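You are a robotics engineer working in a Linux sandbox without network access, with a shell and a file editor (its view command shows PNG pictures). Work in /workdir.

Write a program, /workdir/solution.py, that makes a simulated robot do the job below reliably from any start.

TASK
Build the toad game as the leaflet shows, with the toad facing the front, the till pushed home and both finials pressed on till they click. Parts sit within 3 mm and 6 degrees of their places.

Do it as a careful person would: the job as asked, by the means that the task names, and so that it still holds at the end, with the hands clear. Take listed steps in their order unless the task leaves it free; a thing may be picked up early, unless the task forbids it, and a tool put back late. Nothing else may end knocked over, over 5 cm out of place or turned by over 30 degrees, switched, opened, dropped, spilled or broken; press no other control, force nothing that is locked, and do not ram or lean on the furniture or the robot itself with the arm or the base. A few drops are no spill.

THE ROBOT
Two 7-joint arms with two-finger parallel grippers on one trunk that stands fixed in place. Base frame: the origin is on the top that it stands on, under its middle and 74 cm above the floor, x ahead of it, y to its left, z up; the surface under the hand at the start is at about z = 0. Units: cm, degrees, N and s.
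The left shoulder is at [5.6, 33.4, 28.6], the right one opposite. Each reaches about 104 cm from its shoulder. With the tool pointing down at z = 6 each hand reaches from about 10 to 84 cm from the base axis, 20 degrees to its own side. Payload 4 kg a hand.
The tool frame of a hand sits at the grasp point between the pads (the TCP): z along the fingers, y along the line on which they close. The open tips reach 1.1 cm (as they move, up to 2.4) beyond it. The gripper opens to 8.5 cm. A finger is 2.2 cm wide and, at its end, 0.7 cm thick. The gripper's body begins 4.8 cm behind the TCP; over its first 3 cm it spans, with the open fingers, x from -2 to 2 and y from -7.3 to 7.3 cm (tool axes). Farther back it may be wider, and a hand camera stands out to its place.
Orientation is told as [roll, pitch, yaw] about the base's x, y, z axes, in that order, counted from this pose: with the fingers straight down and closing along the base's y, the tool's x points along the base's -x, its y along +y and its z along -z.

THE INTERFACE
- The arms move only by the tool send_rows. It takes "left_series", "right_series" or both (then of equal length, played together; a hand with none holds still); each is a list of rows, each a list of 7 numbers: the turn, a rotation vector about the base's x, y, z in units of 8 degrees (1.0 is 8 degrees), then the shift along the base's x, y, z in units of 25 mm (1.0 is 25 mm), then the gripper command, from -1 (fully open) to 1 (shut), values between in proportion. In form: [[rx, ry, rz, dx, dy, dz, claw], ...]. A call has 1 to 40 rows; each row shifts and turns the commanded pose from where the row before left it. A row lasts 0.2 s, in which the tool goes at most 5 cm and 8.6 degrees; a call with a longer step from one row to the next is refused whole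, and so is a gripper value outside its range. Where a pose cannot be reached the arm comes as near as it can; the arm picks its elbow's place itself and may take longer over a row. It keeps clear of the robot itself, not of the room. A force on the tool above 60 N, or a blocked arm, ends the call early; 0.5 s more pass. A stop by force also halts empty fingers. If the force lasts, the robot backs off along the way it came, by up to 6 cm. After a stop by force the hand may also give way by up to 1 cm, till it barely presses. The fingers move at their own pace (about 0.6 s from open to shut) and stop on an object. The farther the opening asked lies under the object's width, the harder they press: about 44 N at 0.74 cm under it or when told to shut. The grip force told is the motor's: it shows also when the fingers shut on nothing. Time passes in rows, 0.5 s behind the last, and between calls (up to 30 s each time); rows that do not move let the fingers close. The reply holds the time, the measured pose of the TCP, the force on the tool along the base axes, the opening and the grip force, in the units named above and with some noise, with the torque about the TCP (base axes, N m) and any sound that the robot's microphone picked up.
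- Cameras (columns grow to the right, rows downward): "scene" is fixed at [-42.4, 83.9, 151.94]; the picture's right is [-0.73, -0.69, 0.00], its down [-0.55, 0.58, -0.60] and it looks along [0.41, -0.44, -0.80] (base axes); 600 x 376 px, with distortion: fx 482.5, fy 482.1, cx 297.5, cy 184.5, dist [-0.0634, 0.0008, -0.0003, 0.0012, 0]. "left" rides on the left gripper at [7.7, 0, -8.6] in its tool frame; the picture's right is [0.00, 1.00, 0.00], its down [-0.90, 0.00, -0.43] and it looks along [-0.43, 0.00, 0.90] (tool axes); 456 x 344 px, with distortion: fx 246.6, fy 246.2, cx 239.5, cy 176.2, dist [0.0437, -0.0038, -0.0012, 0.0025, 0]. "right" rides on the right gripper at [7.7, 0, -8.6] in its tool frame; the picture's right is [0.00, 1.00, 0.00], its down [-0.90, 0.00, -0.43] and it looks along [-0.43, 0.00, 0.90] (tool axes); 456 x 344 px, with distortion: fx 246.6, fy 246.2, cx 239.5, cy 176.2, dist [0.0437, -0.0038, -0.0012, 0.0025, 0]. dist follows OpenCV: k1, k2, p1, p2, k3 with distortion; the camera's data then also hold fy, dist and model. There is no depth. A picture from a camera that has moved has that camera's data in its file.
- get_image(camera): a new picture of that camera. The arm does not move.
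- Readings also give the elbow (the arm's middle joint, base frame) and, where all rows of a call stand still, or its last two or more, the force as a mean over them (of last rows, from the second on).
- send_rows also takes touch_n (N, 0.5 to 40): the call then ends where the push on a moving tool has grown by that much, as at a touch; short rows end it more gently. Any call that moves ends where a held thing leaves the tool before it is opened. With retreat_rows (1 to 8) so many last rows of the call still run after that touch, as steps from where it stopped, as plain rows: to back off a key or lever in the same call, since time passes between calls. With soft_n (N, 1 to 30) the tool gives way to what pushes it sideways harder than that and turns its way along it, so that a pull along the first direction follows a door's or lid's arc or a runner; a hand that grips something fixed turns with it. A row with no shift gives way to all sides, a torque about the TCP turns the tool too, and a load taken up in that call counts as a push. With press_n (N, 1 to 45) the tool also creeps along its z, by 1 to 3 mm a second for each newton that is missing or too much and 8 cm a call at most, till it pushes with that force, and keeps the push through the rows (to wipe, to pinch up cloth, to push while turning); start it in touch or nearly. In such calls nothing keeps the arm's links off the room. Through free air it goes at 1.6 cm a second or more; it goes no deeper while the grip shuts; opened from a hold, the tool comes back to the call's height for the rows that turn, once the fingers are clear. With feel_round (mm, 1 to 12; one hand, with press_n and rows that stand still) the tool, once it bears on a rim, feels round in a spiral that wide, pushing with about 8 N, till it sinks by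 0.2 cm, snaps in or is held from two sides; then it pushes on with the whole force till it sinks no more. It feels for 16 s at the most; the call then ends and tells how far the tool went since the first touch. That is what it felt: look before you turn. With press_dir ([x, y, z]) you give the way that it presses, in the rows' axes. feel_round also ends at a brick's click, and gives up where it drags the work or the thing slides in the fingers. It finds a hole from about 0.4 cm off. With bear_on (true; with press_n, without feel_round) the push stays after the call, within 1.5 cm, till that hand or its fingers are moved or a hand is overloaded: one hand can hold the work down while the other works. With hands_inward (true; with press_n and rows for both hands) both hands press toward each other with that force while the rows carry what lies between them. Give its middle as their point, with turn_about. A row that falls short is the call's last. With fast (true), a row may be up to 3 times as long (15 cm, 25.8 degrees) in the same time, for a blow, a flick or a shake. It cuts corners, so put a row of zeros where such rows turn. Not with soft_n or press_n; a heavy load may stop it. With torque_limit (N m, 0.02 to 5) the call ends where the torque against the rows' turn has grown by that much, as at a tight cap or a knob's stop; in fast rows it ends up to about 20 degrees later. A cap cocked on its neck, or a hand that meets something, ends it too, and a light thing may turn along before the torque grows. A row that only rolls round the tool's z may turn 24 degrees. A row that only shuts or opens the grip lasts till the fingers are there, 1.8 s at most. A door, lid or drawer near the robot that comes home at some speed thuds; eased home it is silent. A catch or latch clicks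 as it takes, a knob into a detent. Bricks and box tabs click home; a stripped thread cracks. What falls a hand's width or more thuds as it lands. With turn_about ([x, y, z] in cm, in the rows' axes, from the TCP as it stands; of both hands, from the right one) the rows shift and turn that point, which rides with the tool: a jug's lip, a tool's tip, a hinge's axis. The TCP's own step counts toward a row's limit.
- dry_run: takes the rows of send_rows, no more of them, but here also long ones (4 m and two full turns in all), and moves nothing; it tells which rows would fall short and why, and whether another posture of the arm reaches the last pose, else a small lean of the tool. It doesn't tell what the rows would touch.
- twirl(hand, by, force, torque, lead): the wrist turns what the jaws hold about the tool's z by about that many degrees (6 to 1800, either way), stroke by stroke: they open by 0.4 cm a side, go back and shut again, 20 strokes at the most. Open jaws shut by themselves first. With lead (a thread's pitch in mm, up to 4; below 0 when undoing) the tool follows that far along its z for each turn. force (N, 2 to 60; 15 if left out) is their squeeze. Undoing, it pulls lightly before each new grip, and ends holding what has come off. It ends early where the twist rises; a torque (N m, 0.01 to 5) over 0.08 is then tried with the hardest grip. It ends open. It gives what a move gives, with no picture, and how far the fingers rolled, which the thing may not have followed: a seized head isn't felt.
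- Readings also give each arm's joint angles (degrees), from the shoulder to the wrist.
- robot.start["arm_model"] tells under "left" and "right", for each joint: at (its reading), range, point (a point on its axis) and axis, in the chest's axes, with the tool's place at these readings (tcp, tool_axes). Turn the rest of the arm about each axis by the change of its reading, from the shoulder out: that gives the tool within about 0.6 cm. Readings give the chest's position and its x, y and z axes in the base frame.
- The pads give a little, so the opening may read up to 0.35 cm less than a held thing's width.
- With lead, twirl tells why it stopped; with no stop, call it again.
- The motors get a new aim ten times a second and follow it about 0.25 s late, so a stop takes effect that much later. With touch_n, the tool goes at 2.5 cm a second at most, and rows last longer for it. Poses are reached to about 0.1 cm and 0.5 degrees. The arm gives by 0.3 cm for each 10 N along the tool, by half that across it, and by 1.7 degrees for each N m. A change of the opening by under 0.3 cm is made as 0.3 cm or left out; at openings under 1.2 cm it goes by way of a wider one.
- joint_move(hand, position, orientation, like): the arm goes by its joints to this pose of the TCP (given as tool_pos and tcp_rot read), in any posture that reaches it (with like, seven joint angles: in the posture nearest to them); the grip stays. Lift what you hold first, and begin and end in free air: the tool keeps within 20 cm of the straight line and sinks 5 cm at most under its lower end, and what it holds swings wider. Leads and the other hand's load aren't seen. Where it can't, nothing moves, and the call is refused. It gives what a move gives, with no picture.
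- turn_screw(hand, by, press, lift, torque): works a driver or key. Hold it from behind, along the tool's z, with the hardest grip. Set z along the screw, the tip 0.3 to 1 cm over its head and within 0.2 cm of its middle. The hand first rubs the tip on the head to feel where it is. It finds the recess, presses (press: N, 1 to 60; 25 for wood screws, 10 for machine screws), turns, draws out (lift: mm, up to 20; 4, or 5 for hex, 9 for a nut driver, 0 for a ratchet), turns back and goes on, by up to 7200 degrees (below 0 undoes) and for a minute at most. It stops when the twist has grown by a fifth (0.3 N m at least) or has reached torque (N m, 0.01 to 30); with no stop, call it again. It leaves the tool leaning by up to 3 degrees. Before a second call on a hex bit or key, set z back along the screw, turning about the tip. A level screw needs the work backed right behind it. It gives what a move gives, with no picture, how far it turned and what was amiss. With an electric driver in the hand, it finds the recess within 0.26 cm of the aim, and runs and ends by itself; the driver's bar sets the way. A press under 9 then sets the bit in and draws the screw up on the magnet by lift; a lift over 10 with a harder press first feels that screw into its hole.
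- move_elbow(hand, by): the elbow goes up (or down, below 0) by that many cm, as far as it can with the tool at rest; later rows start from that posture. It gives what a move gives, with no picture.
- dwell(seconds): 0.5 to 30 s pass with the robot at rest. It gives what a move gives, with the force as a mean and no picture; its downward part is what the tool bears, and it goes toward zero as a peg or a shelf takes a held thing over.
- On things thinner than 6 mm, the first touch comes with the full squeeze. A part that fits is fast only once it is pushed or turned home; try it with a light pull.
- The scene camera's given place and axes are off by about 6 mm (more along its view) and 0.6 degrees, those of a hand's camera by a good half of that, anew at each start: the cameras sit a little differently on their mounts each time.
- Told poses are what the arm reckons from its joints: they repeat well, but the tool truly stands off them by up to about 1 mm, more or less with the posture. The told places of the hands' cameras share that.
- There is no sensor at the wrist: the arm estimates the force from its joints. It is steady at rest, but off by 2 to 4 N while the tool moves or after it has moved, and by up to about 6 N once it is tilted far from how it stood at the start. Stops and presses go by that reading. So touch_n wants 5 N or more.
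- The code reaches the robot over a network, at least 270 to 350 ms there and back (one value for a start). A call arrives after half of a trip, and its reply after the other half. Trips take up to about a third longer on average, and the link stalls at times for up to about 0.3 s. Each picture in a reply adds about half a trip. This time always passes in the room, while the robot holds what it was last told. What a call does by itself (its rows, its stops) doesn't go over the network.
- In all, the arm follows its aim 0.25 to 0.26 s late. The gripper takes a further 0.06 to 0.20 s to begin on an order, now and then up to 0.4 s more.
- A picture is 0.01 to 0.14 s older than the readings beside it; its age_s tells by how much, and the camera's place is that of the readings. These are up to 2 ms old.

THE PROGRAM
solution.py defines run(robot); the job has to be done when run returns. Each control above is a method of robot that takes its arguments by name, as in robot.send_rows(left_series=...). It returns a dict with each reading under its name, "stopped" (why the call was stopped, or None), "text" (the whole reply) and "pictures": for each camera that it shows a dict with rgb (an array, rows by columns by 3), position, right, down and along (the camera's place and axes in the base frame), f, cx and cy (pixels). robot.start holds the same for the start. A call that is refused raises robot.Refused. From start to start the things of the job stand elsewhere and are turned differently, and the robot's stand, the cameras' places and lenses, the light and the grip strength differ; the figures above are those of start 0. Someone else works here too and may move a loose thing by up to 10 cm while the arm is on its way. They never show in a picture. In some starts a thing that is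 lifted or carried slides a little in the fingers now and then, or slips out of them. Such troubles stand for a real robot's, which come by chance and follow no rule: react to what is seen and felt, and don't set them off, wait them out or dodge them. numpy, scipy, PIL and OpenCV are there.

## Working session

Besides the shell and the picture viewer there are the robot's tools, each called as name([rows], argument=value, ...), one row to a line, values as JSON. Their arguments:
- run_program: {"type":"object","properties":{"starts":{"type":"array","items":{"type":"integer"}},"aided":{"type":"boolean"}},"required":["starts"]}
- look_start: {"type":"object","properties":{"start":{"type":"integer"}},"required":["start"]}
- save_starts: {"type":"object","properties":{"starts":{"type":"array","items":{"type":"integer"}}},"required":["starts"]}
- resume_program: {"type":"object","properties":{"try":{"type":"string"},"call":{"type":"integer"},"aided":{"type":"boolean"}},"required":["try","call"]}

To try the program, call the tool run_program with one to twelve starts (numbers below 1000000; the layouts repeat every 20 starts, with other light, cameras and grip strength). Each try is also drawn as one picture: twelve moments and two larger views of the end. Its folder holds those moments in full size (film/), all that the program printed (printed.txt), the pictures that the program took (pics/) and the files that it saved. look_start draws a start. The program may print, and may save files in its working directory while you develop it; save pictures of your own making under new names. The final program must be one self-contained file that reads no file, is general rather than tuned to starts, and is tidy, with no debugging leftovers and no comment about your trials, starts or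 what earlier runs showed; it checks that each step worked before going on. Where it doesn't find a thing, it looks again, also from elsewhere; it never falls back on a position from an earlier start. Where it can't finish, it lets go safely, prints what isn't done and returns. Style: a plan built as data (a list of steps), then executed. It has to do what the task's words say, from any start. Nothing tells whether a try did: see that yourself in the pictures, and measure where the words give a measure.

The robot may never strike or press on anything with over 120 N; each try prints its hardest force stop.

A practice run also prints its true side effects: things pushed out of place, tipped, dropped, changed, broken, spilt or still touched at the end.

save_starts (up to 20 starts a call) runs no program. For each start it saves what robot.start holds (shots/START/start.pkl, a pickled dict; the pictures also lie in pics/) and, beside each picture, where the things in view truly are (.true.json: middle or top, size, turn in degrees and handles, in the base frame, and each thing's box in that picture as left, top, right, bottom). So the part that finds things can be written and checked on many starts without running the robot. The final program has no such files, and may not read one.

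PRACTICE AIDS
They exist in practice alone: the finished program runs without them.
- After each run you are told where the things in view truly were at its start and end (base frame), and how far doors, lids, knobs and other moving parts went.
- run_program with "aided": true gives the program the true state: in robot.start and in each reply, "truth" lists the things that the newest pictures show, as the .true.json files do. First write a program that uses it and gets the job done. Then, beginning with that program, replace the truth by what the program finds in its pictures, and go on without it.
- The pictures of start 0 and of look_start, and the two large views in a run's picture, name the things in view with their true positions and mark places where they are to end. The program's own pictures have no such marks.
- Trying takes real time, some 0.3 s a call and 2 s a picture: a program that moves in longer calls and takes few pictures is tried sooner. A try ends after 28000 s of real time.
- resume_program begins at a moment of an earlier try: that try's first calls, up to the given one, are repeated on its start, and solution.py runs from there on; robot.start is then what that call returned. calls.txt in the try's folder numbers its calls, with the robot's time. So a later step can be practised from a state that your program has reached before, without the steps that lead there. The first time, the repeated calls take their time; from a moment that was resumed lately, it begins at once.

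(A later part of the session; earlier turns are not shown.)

run_program(starts=[200,201,202,203,204,205,206,207,208,209,210,217])

```text
start 200: the program ran to its end; ended at 829 s after 440 calls; force stops 0; side effects: none; picture: runs/039_start200/film.png
truly, at the start (base frame, cm): toad game cabinet middle [30.1, 14.0, 7.9], turned 175.0 degrees; back wall middle [34.0, 44.5, 5.0], turned 0.0 degrees; side wall middle [34.0, 39.0, 4.6], turned 0.0 degrees; side wall middle [34.0, 33.5, 4.6], turned 0.0 degrees; brass toad middle [35.9, -7.6, 3.5], turned 39.0 degrees; brass mill middle [42.5, -6.0, 1.9], turned -90.0 degrees; brass bridge middle [36.7, -13.2, 2.7], turned 0.0 degrees; brass bridge middle [36.7, -18.4, 2.7], turned 0.0 degrees; score till middle [26.4, -11.4, 2.3], turned 179.0 degrees; brass finial middle [43.0, -14.5, 2.4], turned -90.0 degrees; brass finial middle [43.0, -19.0, 2.4], turned -90.0 degrees; toad game leaflet middle [58.9, -12.5, 13.3], turned -88.0 degrees; brass parts board middle [34.5, -12.0, 1.0], turned -90.0 degrees; wall board rack middle [34.0, 39.0, 1.1], turned -90.0 degrees
truly, at the end (base frame, cm): toad game cabinet middle [30.2, 14.0, 7.9], turned 175.0 degrees; back wall middle [29.4, 6.1, 11.2], turned -5.0 degrees; side wall middle [20.3, 14.9, 10.8], turned -95.0 degrees; side wall middle [40.0, 13.1, 10.8], turned -95.0 degrees; brass toad middle [29.9, 11.7, 9.1], turned 175.0 degrees; brass mill middle [30.5, 18.6, 8.8], turned -7.0 degrees; brass bridge middle [36.5, 17.7, 8.3], turned -5.0 degrees; brass bridge middle [24.6, 18.7, 8.3], turned 175.0 degrees; score till middle [30.8, 21.3, 2.9], turned 175.0 degrees; brass finial middle [39.3, 5.2, 16.6], turned -147.0 degrees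; brass finial middle [19.6, 7.1, 16.6], turned -18.0 degrees; wall board rack middle [34.0, 39.0, 1.1], turned -90.0 degrees
The toad game is built.

start 201: the program ran to its end; ended at 865 s after 448 calls; force stops 0; side effects: none; picture: runs/039_start201/film.png
truly, at the start (base frame, cm): toad game cabinet middle [37.2, 11.1, 7.9], turned 4.0 degrees; back wall middle [34.0, 39.5, 5.0], turned 0.0 degrees; side wall middle [34.0, 34.0, 4.6], turned 0.0 degrees; side wall middle [34.0, 28.5, 4.6], turned 0.0 degrees; brass toad middle [36.6, -10.9, 3.5], turned -86.0 degrees; brass mill middle [43.0, -10.5, 1.9], turned -86.0 degrees; brass bridge middle [37.7, -18.1, 2.7], turned 4.0 degrees; brass bridge middle [38.1, -23.3, 2.7], turned 4.0 degrees; score till middle [29.0, -17.5, 2.3], turned -86.0 degrees; brass finial middle [44.1, -18.9, 2.4], turned -86.0 degrees; brass finial middle [44.4, -23.4, 2.4], turned -86.0 degrees; toad game leaflet middle [60.9, -22.7, 13.3], turned -90.0 degrees; brass parts board middle [35.5, -17.0, 1.0], turned -86.0 degrees; wall board rack middle [34.0, 34.0, 1.1], turned -90.0 degrees
truly, at the end (base frame, cm): toad game cabinet middle [37.2, 11.1, 7.9], turned 3.0 degrees; back wall middle [36.8, 19.0, 11.2], turned 3.0 degrees; side wall middle [47.0, 11.8, 10.8], turned 93.0 degrees; side wall middle [27.3, 10.6, 10.8], turned 93.0 degrees; brass toad middle [37.1, 13.6, 9.1], turned 3.0 degrees; brass mill middle [37.5, 6.5, 8.8], turned 5.0 degrees; brass bridge middle [31.4, 6.6, 8.3], turned 4.0 degrees; brass bridge middle [43.4, 7.3, 8.3], turned -176.0 degrees; score till middle [37.7, 3.8, 2.9], turned 3.0 degrees; brass finial middle [26.8, 18.4, 16.6], turned -129.0 degrees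; brass finial middle [46.6, 19.6, 16.6], turned -66.0 degrees; wall board rack middle [34.0, 34.0, 1.1], turned -90.0 degrees
right finial: the finial slipped out of the fingers
The toad game is built.

start 202: the program ran to its end; ended at 976 s after 459 calls; force stops 0; side effects: none; picture: runs/039_start202/film.png
truly, at the start (base frame, cm): toad game cabinet middle [24.7, 15.4, 7.9], turned -174.0 degrees; back wall middle [29.0, 44.5, 5.0], turned 0.0 degrees; side wall middle [29.0, 39.0, 4.6], turned 0.0 degrees; side wall middle [29.0, 33.5, 4.6], turned 0.0 degrees; brass toad middle [30.9, -6.3, 3.5], turned -92.0 degrees; brass mill middle [37.3, -6.5, 1.9], turned -92.0 degrees; brass bridge middle [31.3, -13.5, 2.7], turned -2.0 degrees; brass bridge middle [32.0, -20.1, 2.7], turned 42.0 degrees; score till middle [22.7, -12.1, 2.3], turned -92.0 degrees; brass finial middle [37.4, -12.4, 1.9], turned 163.0 degrees; brass finial middle [37.5, -19.5, 2.4], turned -92.0 degrees; toad game leaflet middle [57.1, -18.9, 13.3], turned -88.0 degrees; brass parts board middle [29.2, -12.3, 1.0], turned -92.0 degrees; wall board rack middle [29.0, 39.0, 1.1], turned -90.0 degrees
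truly, at the end (base frame, cm): toad game cabinet middle [24.6, 15.4, 7.9], turned -175.0 degrees; back wall middle [25.4, 7.5, 11.2], turned 5.0 degrees; side wall middle [34.5, 16.3, 10.8], turned -84.0 degrees; side wall middle [14.8, 14.4, 10.8], turned -85.0 degrees; brass toad middle [24.8, 13.0, 9.1], turned -174.0 degrees; brass mill middle [24.1, 19.9, 8.8], turned 6.0 degrees; brass bridge middle [30.2, 20.1, 8.3], turned -174.0 degrees; brass bridge middle [18.3, 19.0, 8.3], turned -175.0 degrees; score till middle [24.0, 22.6, 2.9], turned -175.0 degrees; brass finial middle [15.5, 6.5, 16.6], turned 29.0 degrees; brass finial middle [35.3, 8.4, 16.6], turned 27.0 degrees; wall board rack middle [29.0, 38.9, 1.1], turned -90.0 degrees
The toad game is built.

start 203: the program ran to its end; ended at 821 s after 421 calls; force stops 0; side effects: none; picture: runs/039_start203/film.png
truly, at the start (base frame, cm): toad game cabinet middle [37.0, 8.6, 7.9], turned -15.0 degrees; back wall middle [34.0, 39.5, 5.0], turned 0.0 degrees; side wall middle [34.0, 34.0, 4.6], turned 0.0 degrees; side wall middle [34.0, 28.5, 4.6], turned 0.0 degrees; brass toad middle [36.1, -11.0, 3.5], turned -90.0 degrees; brass mill middle [42.5, -11.0, 1.9], turned -90.0 degrees; brass bridge middle [36.7, -18.2, 2.7], turned 0.0 degrees; brass bridge middle [35.2, -25.5, 2.7], turned -11.0 degrees; score till middle [25.9, -15.6, 2.3], turned 102.0 degrees; brass finial middle [41.8, -18.1, 1.9], turned -98.0 degrees; brass finial middle [43.0, -24.0, 2.4], turned -90.0 degrees; toad game leaflet middle [59.9, -27.3, 13.3], turned -90.0 degrees; brass parts board middle [34.5, -17.0, 1.0], turned -90.0 degrees; wall board rack middle [34.0, 34.0, 1.1],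 turned -90.0 degrees
truly, at the end (base frame, cm): toad game cabinet middle [37.0, 8.6, 7.9], turned -16.0 degrees; back wall middle [39.1, 16.3, 11.2], turned -16.0 degrees; side wall middle [46.5, 6.0, 10.8], turned 74.0 degrees; side wall middle [27.5, 11.3, 10.8], turned 74.0 degrees; brass toad middle [37.6, 11.0, 9.1], turned -16.0 degrees; brass mill middle [35.8, 4.2, 8.8], turned 165.0 degrees; brass bridge middle [30.1, 6.2, 8.3], turned -15.0 degrees; brass bridge middle [41.6, 3.0, 8.3], turned 164.0 degrees; score till middle [35.0, 1.6, 2.9], turned -16.0 degrees; brass finial middle [48.6, 13.6, 16.6], turned 84.0 degrees; brass finial middle [29.5, 18.9, 16.6], turned 26.0 degrees; wall board rack middle [34.0, 34.0, 1.1], turned -90.0 degrees; toad game leaflet middle [59.9, -27.3, 13.3], turned -90.0 degrees
The toad game is built.

start 204: the program ran to its end; ended at 828 s after 426 calls; force stops 0; side effects: none; picture: runs/039_start204/film.png
truly, at the start (base frame, cm): toad game cabinet middle [29.3, 4.8, 7.9], turned 173.0 degrees; back wall middle [34.0, 34.5, 5.0], turned 0.0 degrees; side wall middle [34.0, 29.0, 4.6], turned 0.0 degrees; side wall middle [34.0, 23.5, 4.6], turned 0.0 degrees; brass toad middle [36.9, -15.6, 3.5], turned -89.0 degrees; brass mill middle [43.3, -15.4, 1.9], turned -89.0 degrees; brass bridge middle [37.7, -22.8, 2.7], turned 1.0 degrees; brass bridge middle [37.8, -28.0, 2.7], turned 1.0 degrees; score till middle [29.0, -21.8, 2.3], turned -89.0 degrees; brass finial middle [44.0, -23.9, 2.4], turned -89.0 degrees; brass finial middle [44.1, -28.4, 2.4], turned -89.0 degrees; toad game leaflet middle [59.6, -22.7, 13.3], turned -91.0 degrees; brass parts board middle [35.5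, -21.6, 1.0], turned -89.0 degrees; wall board rack middle [34.0, 29.0, 1.1], turned -90.0 degrees
truly, at the end (base frame, cm): toad game cabinet middle [29.3, 4.7, 7.9], turned 173.0 degrees; back wall middle [28.3, -3.1, 11.2], turned 173.0 degrees; side wall middle [19.5, 5.9, 10.8], turned -97.0 degrees; side wall middle [39.2, 3.5, 10.8], turned -97.0 degrees; brass toad middle [29.0, 2.3, 9.1], turned 173.0 degrees; brass mill middle [29.8, 9.3, 8.8], turned 173.0 degrees; brass bridge middle [35.7, 8.2, 8.3], turned 173.0 degrees; brass bridge middle [23.8, 9.7, 8.3], turned -7.0 degrees; wall board rack middle [34.0, 28.8, 1.1], turned -89.0 degrees
toad: the fingers didn't get hold of the toad
The toad game is built.

start 205: the program ran to its end; ended at 794 s after 408 calls; force stops 0; side effects: none; picture: runs/039_start205/film.png
truly, at the start (base frame, cm): toad game cabinet middle [30.9, 6.6, 7.9], turned -166.0 degrees; back wall middle [29.0, 39.5, 5.0], turned 0.0 degrees; side wall middle [29.0, 34.0, 4.6], turned 0.0 degrees; side wall middle [29.0, 28.5, 4.6], turned 0.0 degrees; brass toad middle [31.4, -12.9, 3.5], turned -81.0 degrees; brass mill middle [37.5, -11.0, 1.9], turned -90.0 degrees; brass bridge middle [33.5, -18.5, 2.7], turned -121.0 degrees; brass bridge middle [31.7, -23.4, 2.7], turned 0.0 degrees; score till middle [23.0, -17.0, 2.3], turned -90.0 degrees; brass finial middle [38.0, -19.5, 2.4], turned -90.0 degrees; brass finial middle [38.0, -24.0, 2.4], turned -90.0 degrees; toad game leaflet middle [55.7, -22.8, 13.3], turned -89.0 degrees; brass parts board middle [29.5, -17.0, 1.0], turned -90.0 degrees; wall board rack middle [29.0, 34.0, 1.1], turned -90.0 degrees
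truly, at the end (base frame, cm): toad game cabinet middle [30.9, 6.6, 7.9], turned -166.0 degrees; back wall middle [32.9, -1.0, 11.2], turned 14.0 degrees; side wall middle [21.3, 4.2, 10.8], turned -76.0 degrees; side wall middle [40.6, 9.0, 10.8], turned -76.0 degrees; brass toad middle [31.5, 4.3, 9.1], turned -166.0 degrees; brass mill middle [29.7, 11.1, 8.8], turned -166.0 degrees; brass bridge middle [35.7, 12.1, 8.3], turned 14.0 degrees; brass bridge middle [24.0, 9.2, 8.3], turned -166.0 degrees; score till middle [29.1, 13.7, 2.9], turned -166.0 degrees; brass finial middle [23.3, -3.5, 16.6], turned -154.0 degrees; wall board rack middle [29.0, 34.0, 1.1], turned -90.0 degrees; toad game leaflet middle [55.7, -22.8, 13.3], turned -89.0 degrees
The toad game is built.

start 206: the program ran to its end; ended at 816 s after 428 calls; force stops 0; side effects: none; picture: runs/039_start206/film.png
truly, at the start (base frame, cm): toad game cabinet middle [32.1, 9.0, 7.9], turned 178.0 degrees; back wall middle [34.0, 34.5, 5.0], turned 0.0 degrees; side wall middle [34.0, 29.0, 4.6], turned 0.0 degrees; side wall middle [34.0, 23.5, 4.6], turned 0.0 degrees; brass toad middle [37.7, -16.8, 3.5], turned -95.0 degrees; brass mill middle [44.1, -17.4, 1.9], turned -95.0 degrees; brass bridge middle [37.7, -24.0, 2.7], turned -5.0 degrees; brass bridge middle [36.9, -26.9, 2.7], turned -175.0 degrees; score till middle [29.1, -22.0, 2.3], turned -95.0 degrees; brass finial middle [43.8, -25.9, 2.4], turned -95.0 degrees; brass finial middle [43.4, -30.4, 2.4], turned -95.0 degrees; toad game leaflet middle [61.3, -24.8, 13.3], turned -91.0 degrees; brass parts board middle [35.6, -22.6, 1.0], turned -95.0 degrees
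truly, at the end (base frame, cm): toad game cabinet middle [31.8, 5.7, 7.9], turned 178.0 degrees; back wall middle [31.6, -2.1, 11.2], turned -2.0 degrees; side wall middle [22.0, 6.2, 10.8], turned -92.0 degrees; side wall middle [41.7, 5.4, 10.8], turned -92.0 degrees; brass toad middle [31.7, 3.4, 9.1], turned 178.0 degrees; brass mill middle [32.0, 10.3, 8.8], turned 178.0 degrees; brass bridge middle [37.9, 9.7, 8.3], turned -2.0 degrees; brass bridge middle [26.1, 10.2, 8.3], turned -2.0 degrees; score till middle [32.1, 13.0, 2.9], turned 178.0 degrees; brass finial middle [21.6, -1.8, 16.6], turned -154.0 degrees; wall board rack middle [34.0, 28.9, 1.1], turned -90.0 degrees; brass parts board middle [35.6, -22.6, 1.0], turned -95.0 degrees
The toad game is built.

start 207: the program ran to its end; ended at 1013 s after 507 calls; force stops 0; side effects: none; picture: runs/039_start207/film.png
truly, at the start (base frame, cm): toad game cabinet middle [33.1, 4.7, 7.9], turned -153.0 degrees; back wall middle [34.0, 34.5, 5.0], turned 0.0 degrees; side wall middle [34.0, 29.0, 4.6], turned 0.0 degrees; side wall middle [34.0, 23.5, 4.6], turned 0.0 degrees; brass toad middle [36.1, -16.0, 3.5], turned -90.0 degrees; brass mill middle [42.5, -16.0, 1.9], turned -90.0 degrees; brass bridge middle [29.4, -30.1, 2.7], turned 176.0 degrees; brass bridge middle [36.5, -22.6, 2.7], turned -130.0 degrees; score till middle [28.0, -22.0, 2.3], turned -90.0 degrees; brass finial middle [43.8, -21.4, 1.9], turned 26.0 degrees; brass finial middle [43.0, -29.0, 2.4], turned -90.0 degrees; brass parts board middle [34.5, -22.0, 1.0], turned -90.0 degrees; toad game leaflet middle [60.9, -30.2, 13.3], turned -86.0 degrees; wall board rack middle [34.0, 29.0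, 1.1], turned -90.0 degrees
truly, at the end (base frame, cm): toad game cabinet middle [33.1, 4.7, 7.9], turned -153.0 degrees; back wall middle [36.8, -2.4, 11.2], turned 27.0 degrees; side wall middle [24.4, 0.1, 10.8], turned -63.0 degrees; side wall middle [42.0, 9.1, 10.8], turned -63.0 degrees; brass toad middle [34.3, 2.6, 9.1], turned -153.0 degrees; brass mill middle [31.1, 8.8, 8.8], turned -152.0 degrees; brass bridge middle [25.9, 5.7, 8.3], turned -153.0 degrees; brass bridge middle [36.6, 11.2, 8.3], turned 27.0 degrees; score till middle [29.9, 11.2, 2.9], turned -153.0 degrees; brass finial middle [27.9, -6.9, 16.6], turned -61.0 degrees; brass finial middle [45.6, 2.1, 16.6], turned 14.0 degrees; wall board rack middle [34.0, 29.1, 1.1], turned -90.0 degrees; toad game leaflet middle [60.9, -30.2, 13.3], turned -86.0 degrees
right finial: the finial slipped out of the fingers
right finial: the finial slipped out of the fingers
The toad game is built.

start 208: the program ran to its end; ended at 765 s after 396 calls; force stops 0; side effects: none; picture: runs/039_start208/film.png
truly, at the start (base frame, cm): toad game cabinet middle [31.3, 6.6, 7.9], turned -93.0 degrees; back wall middle [34.0, 34.5, 5.0], turned 0.0 degrees; side wall middle [34.0, 29.0, 4.6], turned 0.0 degrees; side wall middle [34.0, 23.5, 4.6], turned 0.0 degrees; brass toad middle [35.4, -16.9, 3.5], turned -91.0 degrees; brass mill middle [41.8, -17.0, 1.9], turned -91.0 degrees; brass bridge middle [35.9, -24.1, 2.7], turned -1.0 degrees; brass bridge middle [35.8, -29.3, 2.7], turned -1.0 degrees; score till middle [27.2, -22.7, 2.3], turned -91.0 degrees; brass finial middle [42.2, -25.5, 2.4], turned -91.0 degrees; brass finial middle [42.1, -30.0, 2.4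], turned -91.0 degrees; toad game leaflet middle [60.2, -30.5, 13.3], turned -95.0 degrees; brass parts board middle [33.7, -22.8, 1.0], turned -91.0 degrees; wall board rack middle [34.0, 29.0, 1.1], turned -90.0 degrees
truly, at the end (base frame, cm): toad game cabinet middle [31.3, 6.6, 7.9], turned -93.0 degrees; back wall middle [39.2, 6.2, 11.2], turned 87.0 degrees; side wall middle [30.8, -3.3, 10.8], turned -3.0 degrees; side wall middle [31.9, 16.6, 10.8], turned -3.0 degrees; brass toad middle [33.7, 6.5, 9.1], turned -93.0 degrees; brass mill middle [26.7, 6.9, 8.8], turned -94.0 degrees; brass bridge middle [27.4, 12.8, 8.3], turned 87.0 degrees; brass bridge middle [26.7, 0.9, 8.3], turned 87.0 degrees; score till middle [24.0, 7.1, 2.9], turned -93.0 degrees; brass finial middle [39.7, 16.1, 16.6], turned -129.0 degrees; brass finial middle [38.6, -3.7, 16.6], turned 98.0 degrees; wall board rack middle [34.0, 29.0, 1.1], turned -90.0 degrees; toad game leaflet middle [60.2, -30.5, 13.3], turned -95.0 degrees; brass parts board middle [33.7, -22.8, 1.0], turned -91.0 degrees
The toad game is built.

start 209: the program ran to its end; ended at 992 s after 488 calls; force stops 0; side effects: none; picture: runs/039_start209/film.png
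truly, at the start (base frame, cm): toad game cabinet middle [31.9, 0.4, 7.9], turned 5.0 degrees; back wall middle [29.0, 34.5, 5.0], turned 0.0 degrees; side wall middle [29.0, 29.0, 4.6], turned 0.0 degrees; brass toad middle [31.1, -16.0, 3.5], turned -90.0 degrees; brass mill middle [37.5, -16.0, 1.9], turned -90.0 degrees; brass bridge middle [33.4, -23.2, 2.7], turned 108.0 degrees; brass bridge middle [31.7, -28.4, 2.7], turned 0.0 degrees; score till middle [23.0, -22.0, 2.3], turned -90.0 degrees; brass finial middle [37.5, -26.5, 1.9], turned -159.0 degrees; brass finial middle [37.7, -30.6, 2.0], turned 55.0 degrees; toad game leaflet middle [56.3, -22.2, 13.3], turned -89.0 degrees; brass parts board middle [29.5, -22.0, 1.0], turned -90.0 degrees; wall board rack middle [29.0, 29.0, 1.1], turned -90.0 degrees
truly, at the end (base frame, cm): toad game cabinet middle [31.9, 0.4, 7.9], turned 5.0 degrees; back wall middle [31.3, 8.3, 11.2], turned 5.0 degrees; side wall middle [41.8, 1.3, 10.8], turned 95.0 degrees; side wall middle [22.1, -0.3, 10.8], turned 95.0 degrees; brass toad middle [31.7, 2.9, 9.1], turned 5.0 degrees; brass mill middle [32.3, -4.1, 8.8], turned -175.0 degrees; brass bridge middle [26.3, -4.2, 8.3], turned -175.0 degrees; brass bridge middle [38.3, -3.3, 8.3], turned -175.0 degrees; score till middle [32.6, -6.8, 2.9], turned 5.0 degrees; brass finial middle [41.2, 9.1, 16.6], turned 48.0 degrees; brass finial middle [21.4, 7.5, 16.6], turned -122.0 degrees; wall board rack middle [29.0, 28.9, 1.1], turned -90.0 degrees
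The toad game is built.

start 210: the program ran to its end; ended at 870 s after 446 calls; force stops 0; side effects: none; picture: runs/039_start210/film.png
truly, at the start (base frame, cm): toad game cabinet middle [31.1, -0.6, 7.9], turned 174.0 degrees; back wall middle [34.0, 29.5, 5.0], turned 0.0 degrees; side wall middle [34.0, 24.0, 4.6], turned 0.0 degrees; side wall middle [34.0, 18.5, 4.6], turned 0.0 degrees; brass toad middle [35.4, -22.6, 3.5], turned -82.0 degrees; brass mill middle [41.8, -21.7, 1.9], turned -82.0 degrees; brass bridge middle [37.0, -29.6, 2.7], turned 8.0 degrees; brass bridge middle [37.7, -34.8, 2.7], turned 8.0 degrees; score till middle [28.2, -29.6, 2.3], turned -82.0 degrees; brass finial middle [43.4, -30.1, 2.4], turned -82.0 degrees; brass finial middle [44.0, -34.5, 2.4], turned -82.0 degrees; brass parts board middle [34.7, -28.7, 1.0], turned -82.0 degrees; toad game leaflet middle [60.7, -28.8, 13.3], turned -91.0 degrees; wall board rack middle [34.0, 24.0, 1.1], turned -90.0 degrees
truly, at the end (base frame, cm): toad game cabinet middle [31.1, -0.6, 7.9], turned 174.0 degrees; back wall middle [30.3, -8.5, 11.2], turned 174.0 degrees; side wall middle [21.3, 0.4, 10.8], turned -96.0 degrees; side wall middle [40.9, -1.7, 10.8], turned -96.0 degrees; brass toad middle [30.9, -3.0, 9.1], turned 174.0 degrees; brass mill middle [31.6, 3.9, 8.8], turned -6.0 degrees; brass bridge middle [37.5, 2.9, 8.3], turned -6.0 degrees; brass bridge middle [25.7, 4.2, 8.3], turned -6.0 degrees; brass finial middle [40.2, -9.5, 16.6], turned 149.0 degrees; brass parts board middle [34.7, -28.7, 1.0], turned -82.0 degrees; toad game leaflet middle [60.7, -28.8, 13.3], turned -91.0 degrees; wall board rack middle [34.0, 23.8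, 1.1], turned -90.0 degrees
toad: the fingers didn't get hold of the toad
The toad game is built.

start 217: the program ran to its end; ended at 867 s after 427 calls; force stops 0; side effects: none; picture: runs/039_start217/film.png
truly, at the start (base frame, cm): toad game cabinet middle [30.8, -1.7, 7.9], turned -95.0 degrees; back wall middle [34.0, 29.5, 5.0], turned 0.0 degrees; side wall middle [34.0, 24.0, 4.6], turned 0.0 degrees; side wall middle [34.0, 18.5, 4.6], turned 0.0 degrees; brass toad middle [36.1, -21.0, 3.5], turned -90.0 degrees; brass mill middle [42.5, -21.0, 1.9], turned -90.0 degrees; brass bridge middle [38.2, -27.3, 2.7], turned -6.0 degrees; brass bridge middle [36.7, -33.4, 2.7], turned 0.0 degrees; score till middle [28.0, -27.0, 2.3], turned -90.0 degrees; brass finial middle [43.0, -29.5, 2.4], turned -90.0 degrees; brass finial middle [43.0, -34.0, 2.4], turned -90.0 degrees; toad game leaflet middle [58.8, -36.6, 13.3], turned -91.0 degrees; brass parts board middle [34.5, -27.0, 1.0], turned -90.0 degrees; wall board rack middle [34.0, 24.0, 1.1], turned -90.0 degrees
truly, at the end (base frame, cm): toad game cabinet middle [30.8, -1.7, 7.9], turned -95.0 degrees; back wall middle [38.6, -2.4, 11.2], turned 85.0 degrees; side wall middle [29.9, -11.6, 10.8], turned -5.0 degrees; side wall middle [31.7, 8.1, 10.8], turned -5.0 degrees; brass toad middle [33.2, -1.9, 9.1], turned -95.0 degrees; brass mill middle [26.2, -1.3, 8.8], turned 85.0 degrees; brass bridge middle [27.2, 4.7, 8.3], turned -96.0 degrees; brass bridge middle [26.0, -7.2, 8.3], turned 85.0 degrees; score till middle [23.5, -0.9, 2.9], turned -95.0 degrees; brass finial middle [39.6, 7.4, 16.6], turned 49.0 degrees; brass finial middle [37.7, -12.3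, 16.6], turned -139.0 degrees; toad game leaflet middle [58.8, -36.6, 13.3], turned -91.0 degrees; brass parts board middle [34.5, -27.0, 1.0], turned -90.0 degrees; wall board rack middle [34.0, 23.8, 1.1], turned -89.0 degrees
The toad game is built.
```

```bash
cd /workdir && cat t97.py && ls runs/039_start204 && OMP_NUM_THREADS=1 python t97.py 039 204 205 206 210
```

```text
import sys,glob
from PIL import Image, ImageDraw
run=sys.argv[1]; ss=sys.argv[2:]
rows=[]
for s in ss:
    fs=sorted(glob.glob(f'runs/{run}_start{s}/pics/*.png'))[-2:]
    ims=[Image.open(f).convert('RGB').resize((912,688),Image.LANCZOS) for f in fs]
    for im,f in zip(ims,fs): ImageDraw.Draw(im).text((5,5),f,fill=(255,0,0))
    W=Image.new('RGB',(1824,688))
    for i,im in enumerate(ims): W.paste(im,(912*i,0))
    W.save(f'tmp/rev_{s}.png')
calls.txt
film
film.png
pics
printed.txt
solution.py
```

View /workdir/tmp/rev_204.png

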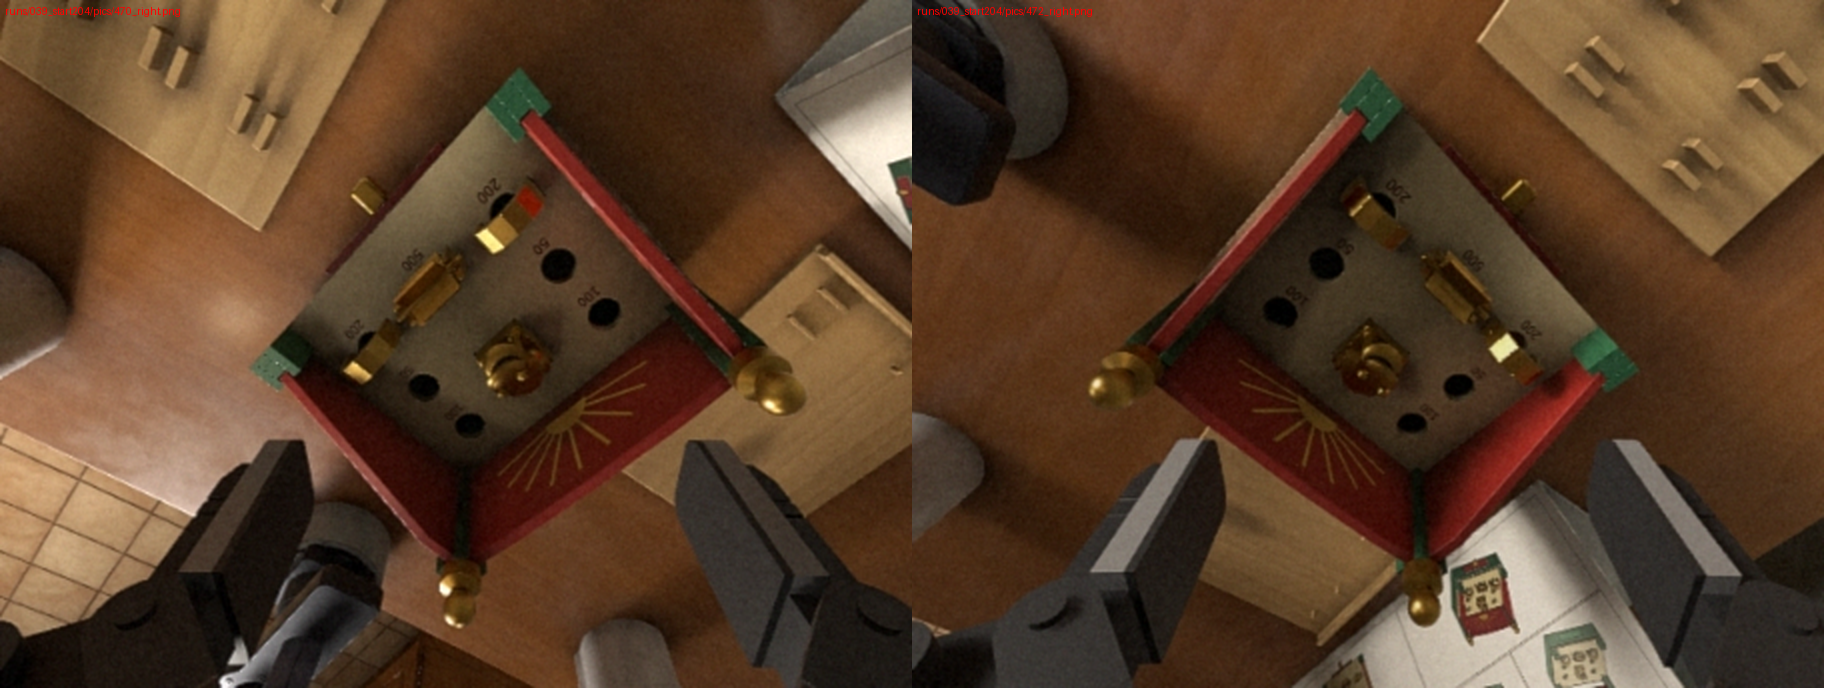

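View /workdir/tmp/rev_205.png

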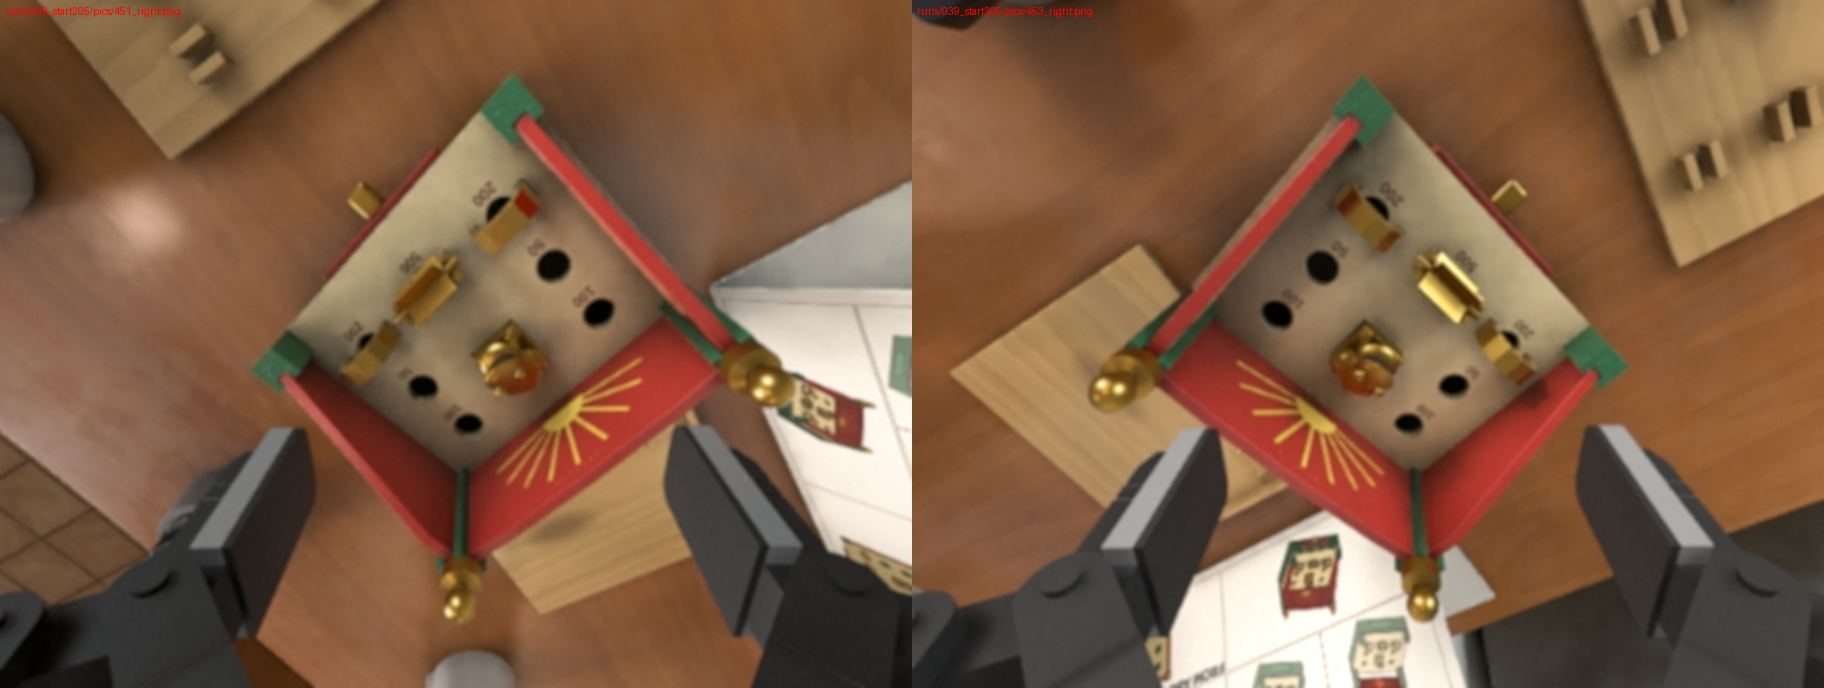

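View /workdir/tmp/rev_206.png

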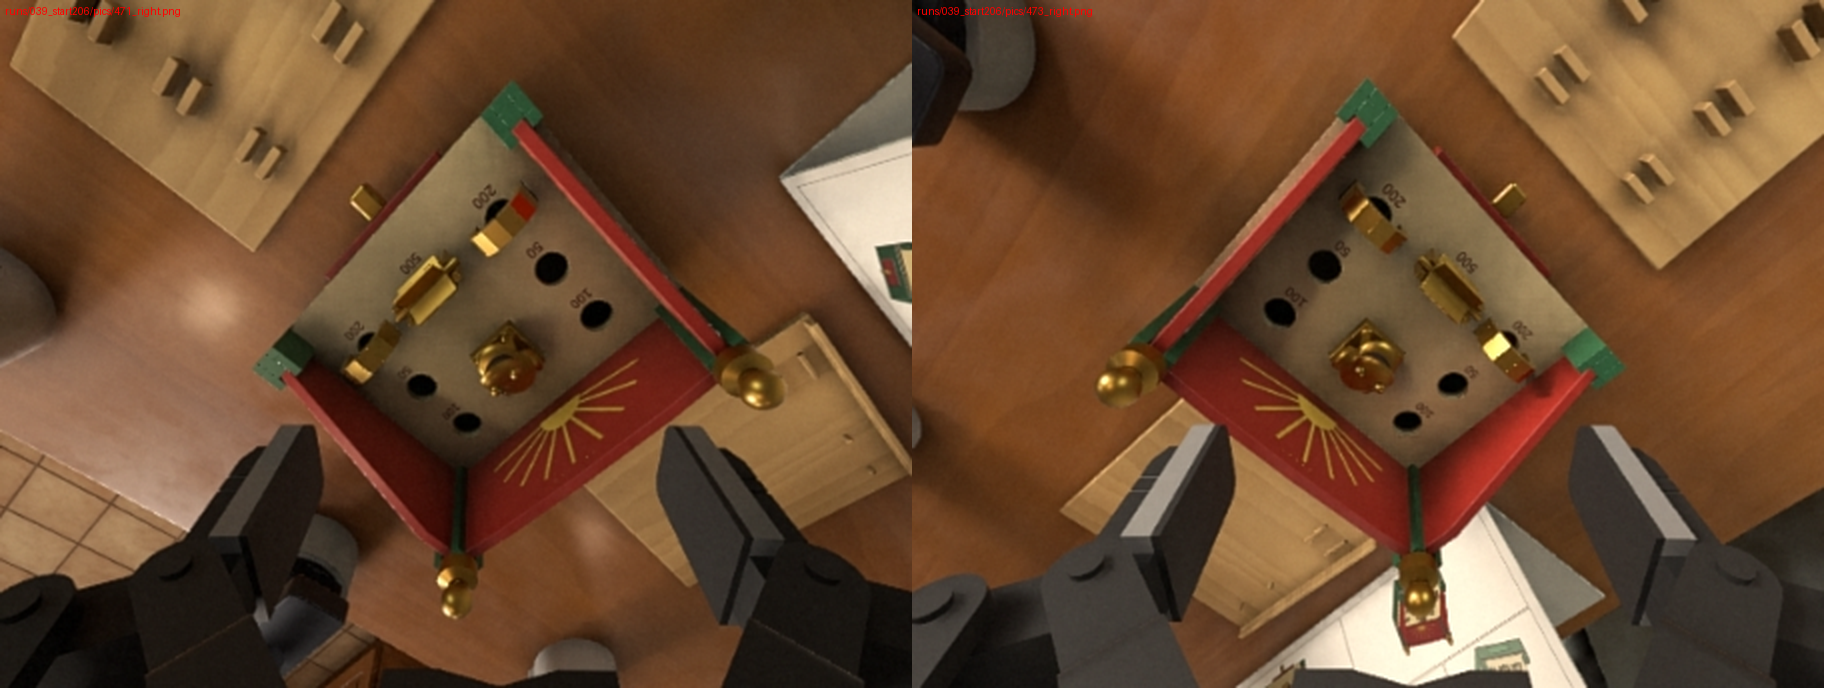

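View /workdir/tmp/rev_210.png

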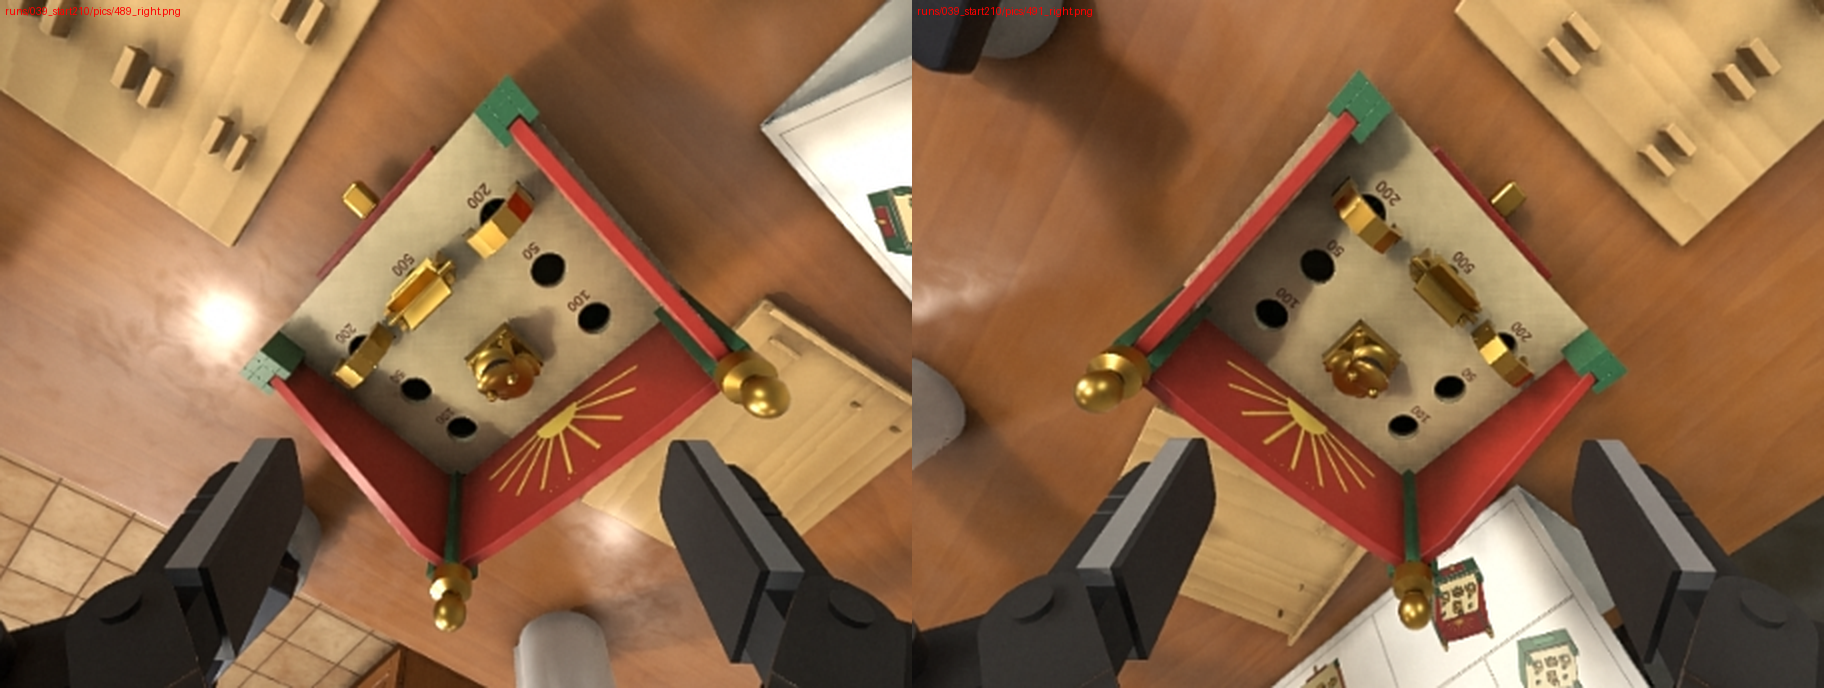

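```bash
cd /workdir && head -c 1500 runs/039_start207/calls.txt; echo; grep -ci -E 'snap|click' runs/039_start*/calls.txt; cat runs/039_start207/printed.txt; ls runs/039_start207 runs/039_start207/film; ls runs/039_start207/pics | wc -l
```

```text
1 1.3 s send_rows
2 1.7 s get_image
3 4.4 s send_rows
4 4.8 s get_image
5 20.4 s joint_move
6 21.4 s send_rows
7 26.9 s send_rows
8 28.4 s send_rows
9 38.3 s joint_move
10 39.8 s send_rows
11 40.1 s get_image
12 48.5 s send_rows
13 48.8 s get_image
14 52.8 s send_rows
15 53.1 s get_image
16 57.5 s send_rows
17 57.8 s get_image
18 64.7 s send_rows
19 72.9 s send_rows
20 73.2 s get_image
21 76.8 s send_rows
22 77.2 s get_image
23 80.8 s send_rows
24 81.1 s get_image
25 86.3 s send_rows
26 86.7 s get_image
27 101.5 s send_rows
28 101.9 s get_image
29 103.5 s send_rows
30 105.0 s send_rows
31 107.8 s send_rows
32 109.8 s send_rows
33 111.4 s send_rows
34 113.0 s send_rows
35 116.8 s send_rows
36 117.1 s get_image
37 118.7 s send_rows
38 120.9 s send_rows
39 122.2 s send_rows
40 123.3 s send_rows
41 123.6 s get_image
42 124.8 s send_rows
43 126.0 s send_rows
44 127.3 s send_rows
45 128.5 s send_rows
46 130.5 s send_rows
47 131.8 s send_rows
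48 133.0 s send_rows
49 134.6 s send_rows
50 136.2 s send_rows
51 137.6 s send_rows
52 138.0 s get_image
53 140.5 s send_rows
54 140.8 s get_image
55 144.6 s send_rows
56 144.9 s get_image
57 148.9 s send_rows
58 150.3 s send_rows
59 150.7 s get_image
60 152.3 s send_rows
61 154.1 s send_rows
62 155.3 s send_rows
63 156.6 s send_rows
64 157.8 s send_rows
65 159.7 s send_rows
66 161.6 s send_rows
67 163.2 s send_rows
68 164.8 s send_rows
69 169.0 s send_rows
70 170.0 s send_rows
71 170.3 s get_image
72 172.0 s send_rows
73 174.2 s send_rows
74 1
runs/039_start200/calls.txt:0
runs/039_start201/calls.txt:0
runs/039_start202/calls.txt:0
runs/039_start203/calls.txt:0
runs/039_start204/calls.txt:0
runs/039_start205/calls.txt:0
runs/039_start206/calls.txt:0
runs/039_start207/calls.txt:0
runs/039_start208/calls.txt:0
runs/039_start209/calls.txt:0
runs/039_start210/calls.txt:0
runs/039_start217/calls.txt:0
right finial: the finial slipped out of the fingers
right finial: the finial slipped out of the fingers
The toad game is built.
runs/039_start207:
calls.txt
film
film.png
pics
printed.txt
solution.py

runs/039_start207/film:
00_0s.png
01_65s.png
02_102s.png
03_145s.png
04_182s.png
05_256s.png
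06_315s.png
07_439s.png
08_541s.png
09_755s.png
10_890s.png
11_1013s.png
182
```

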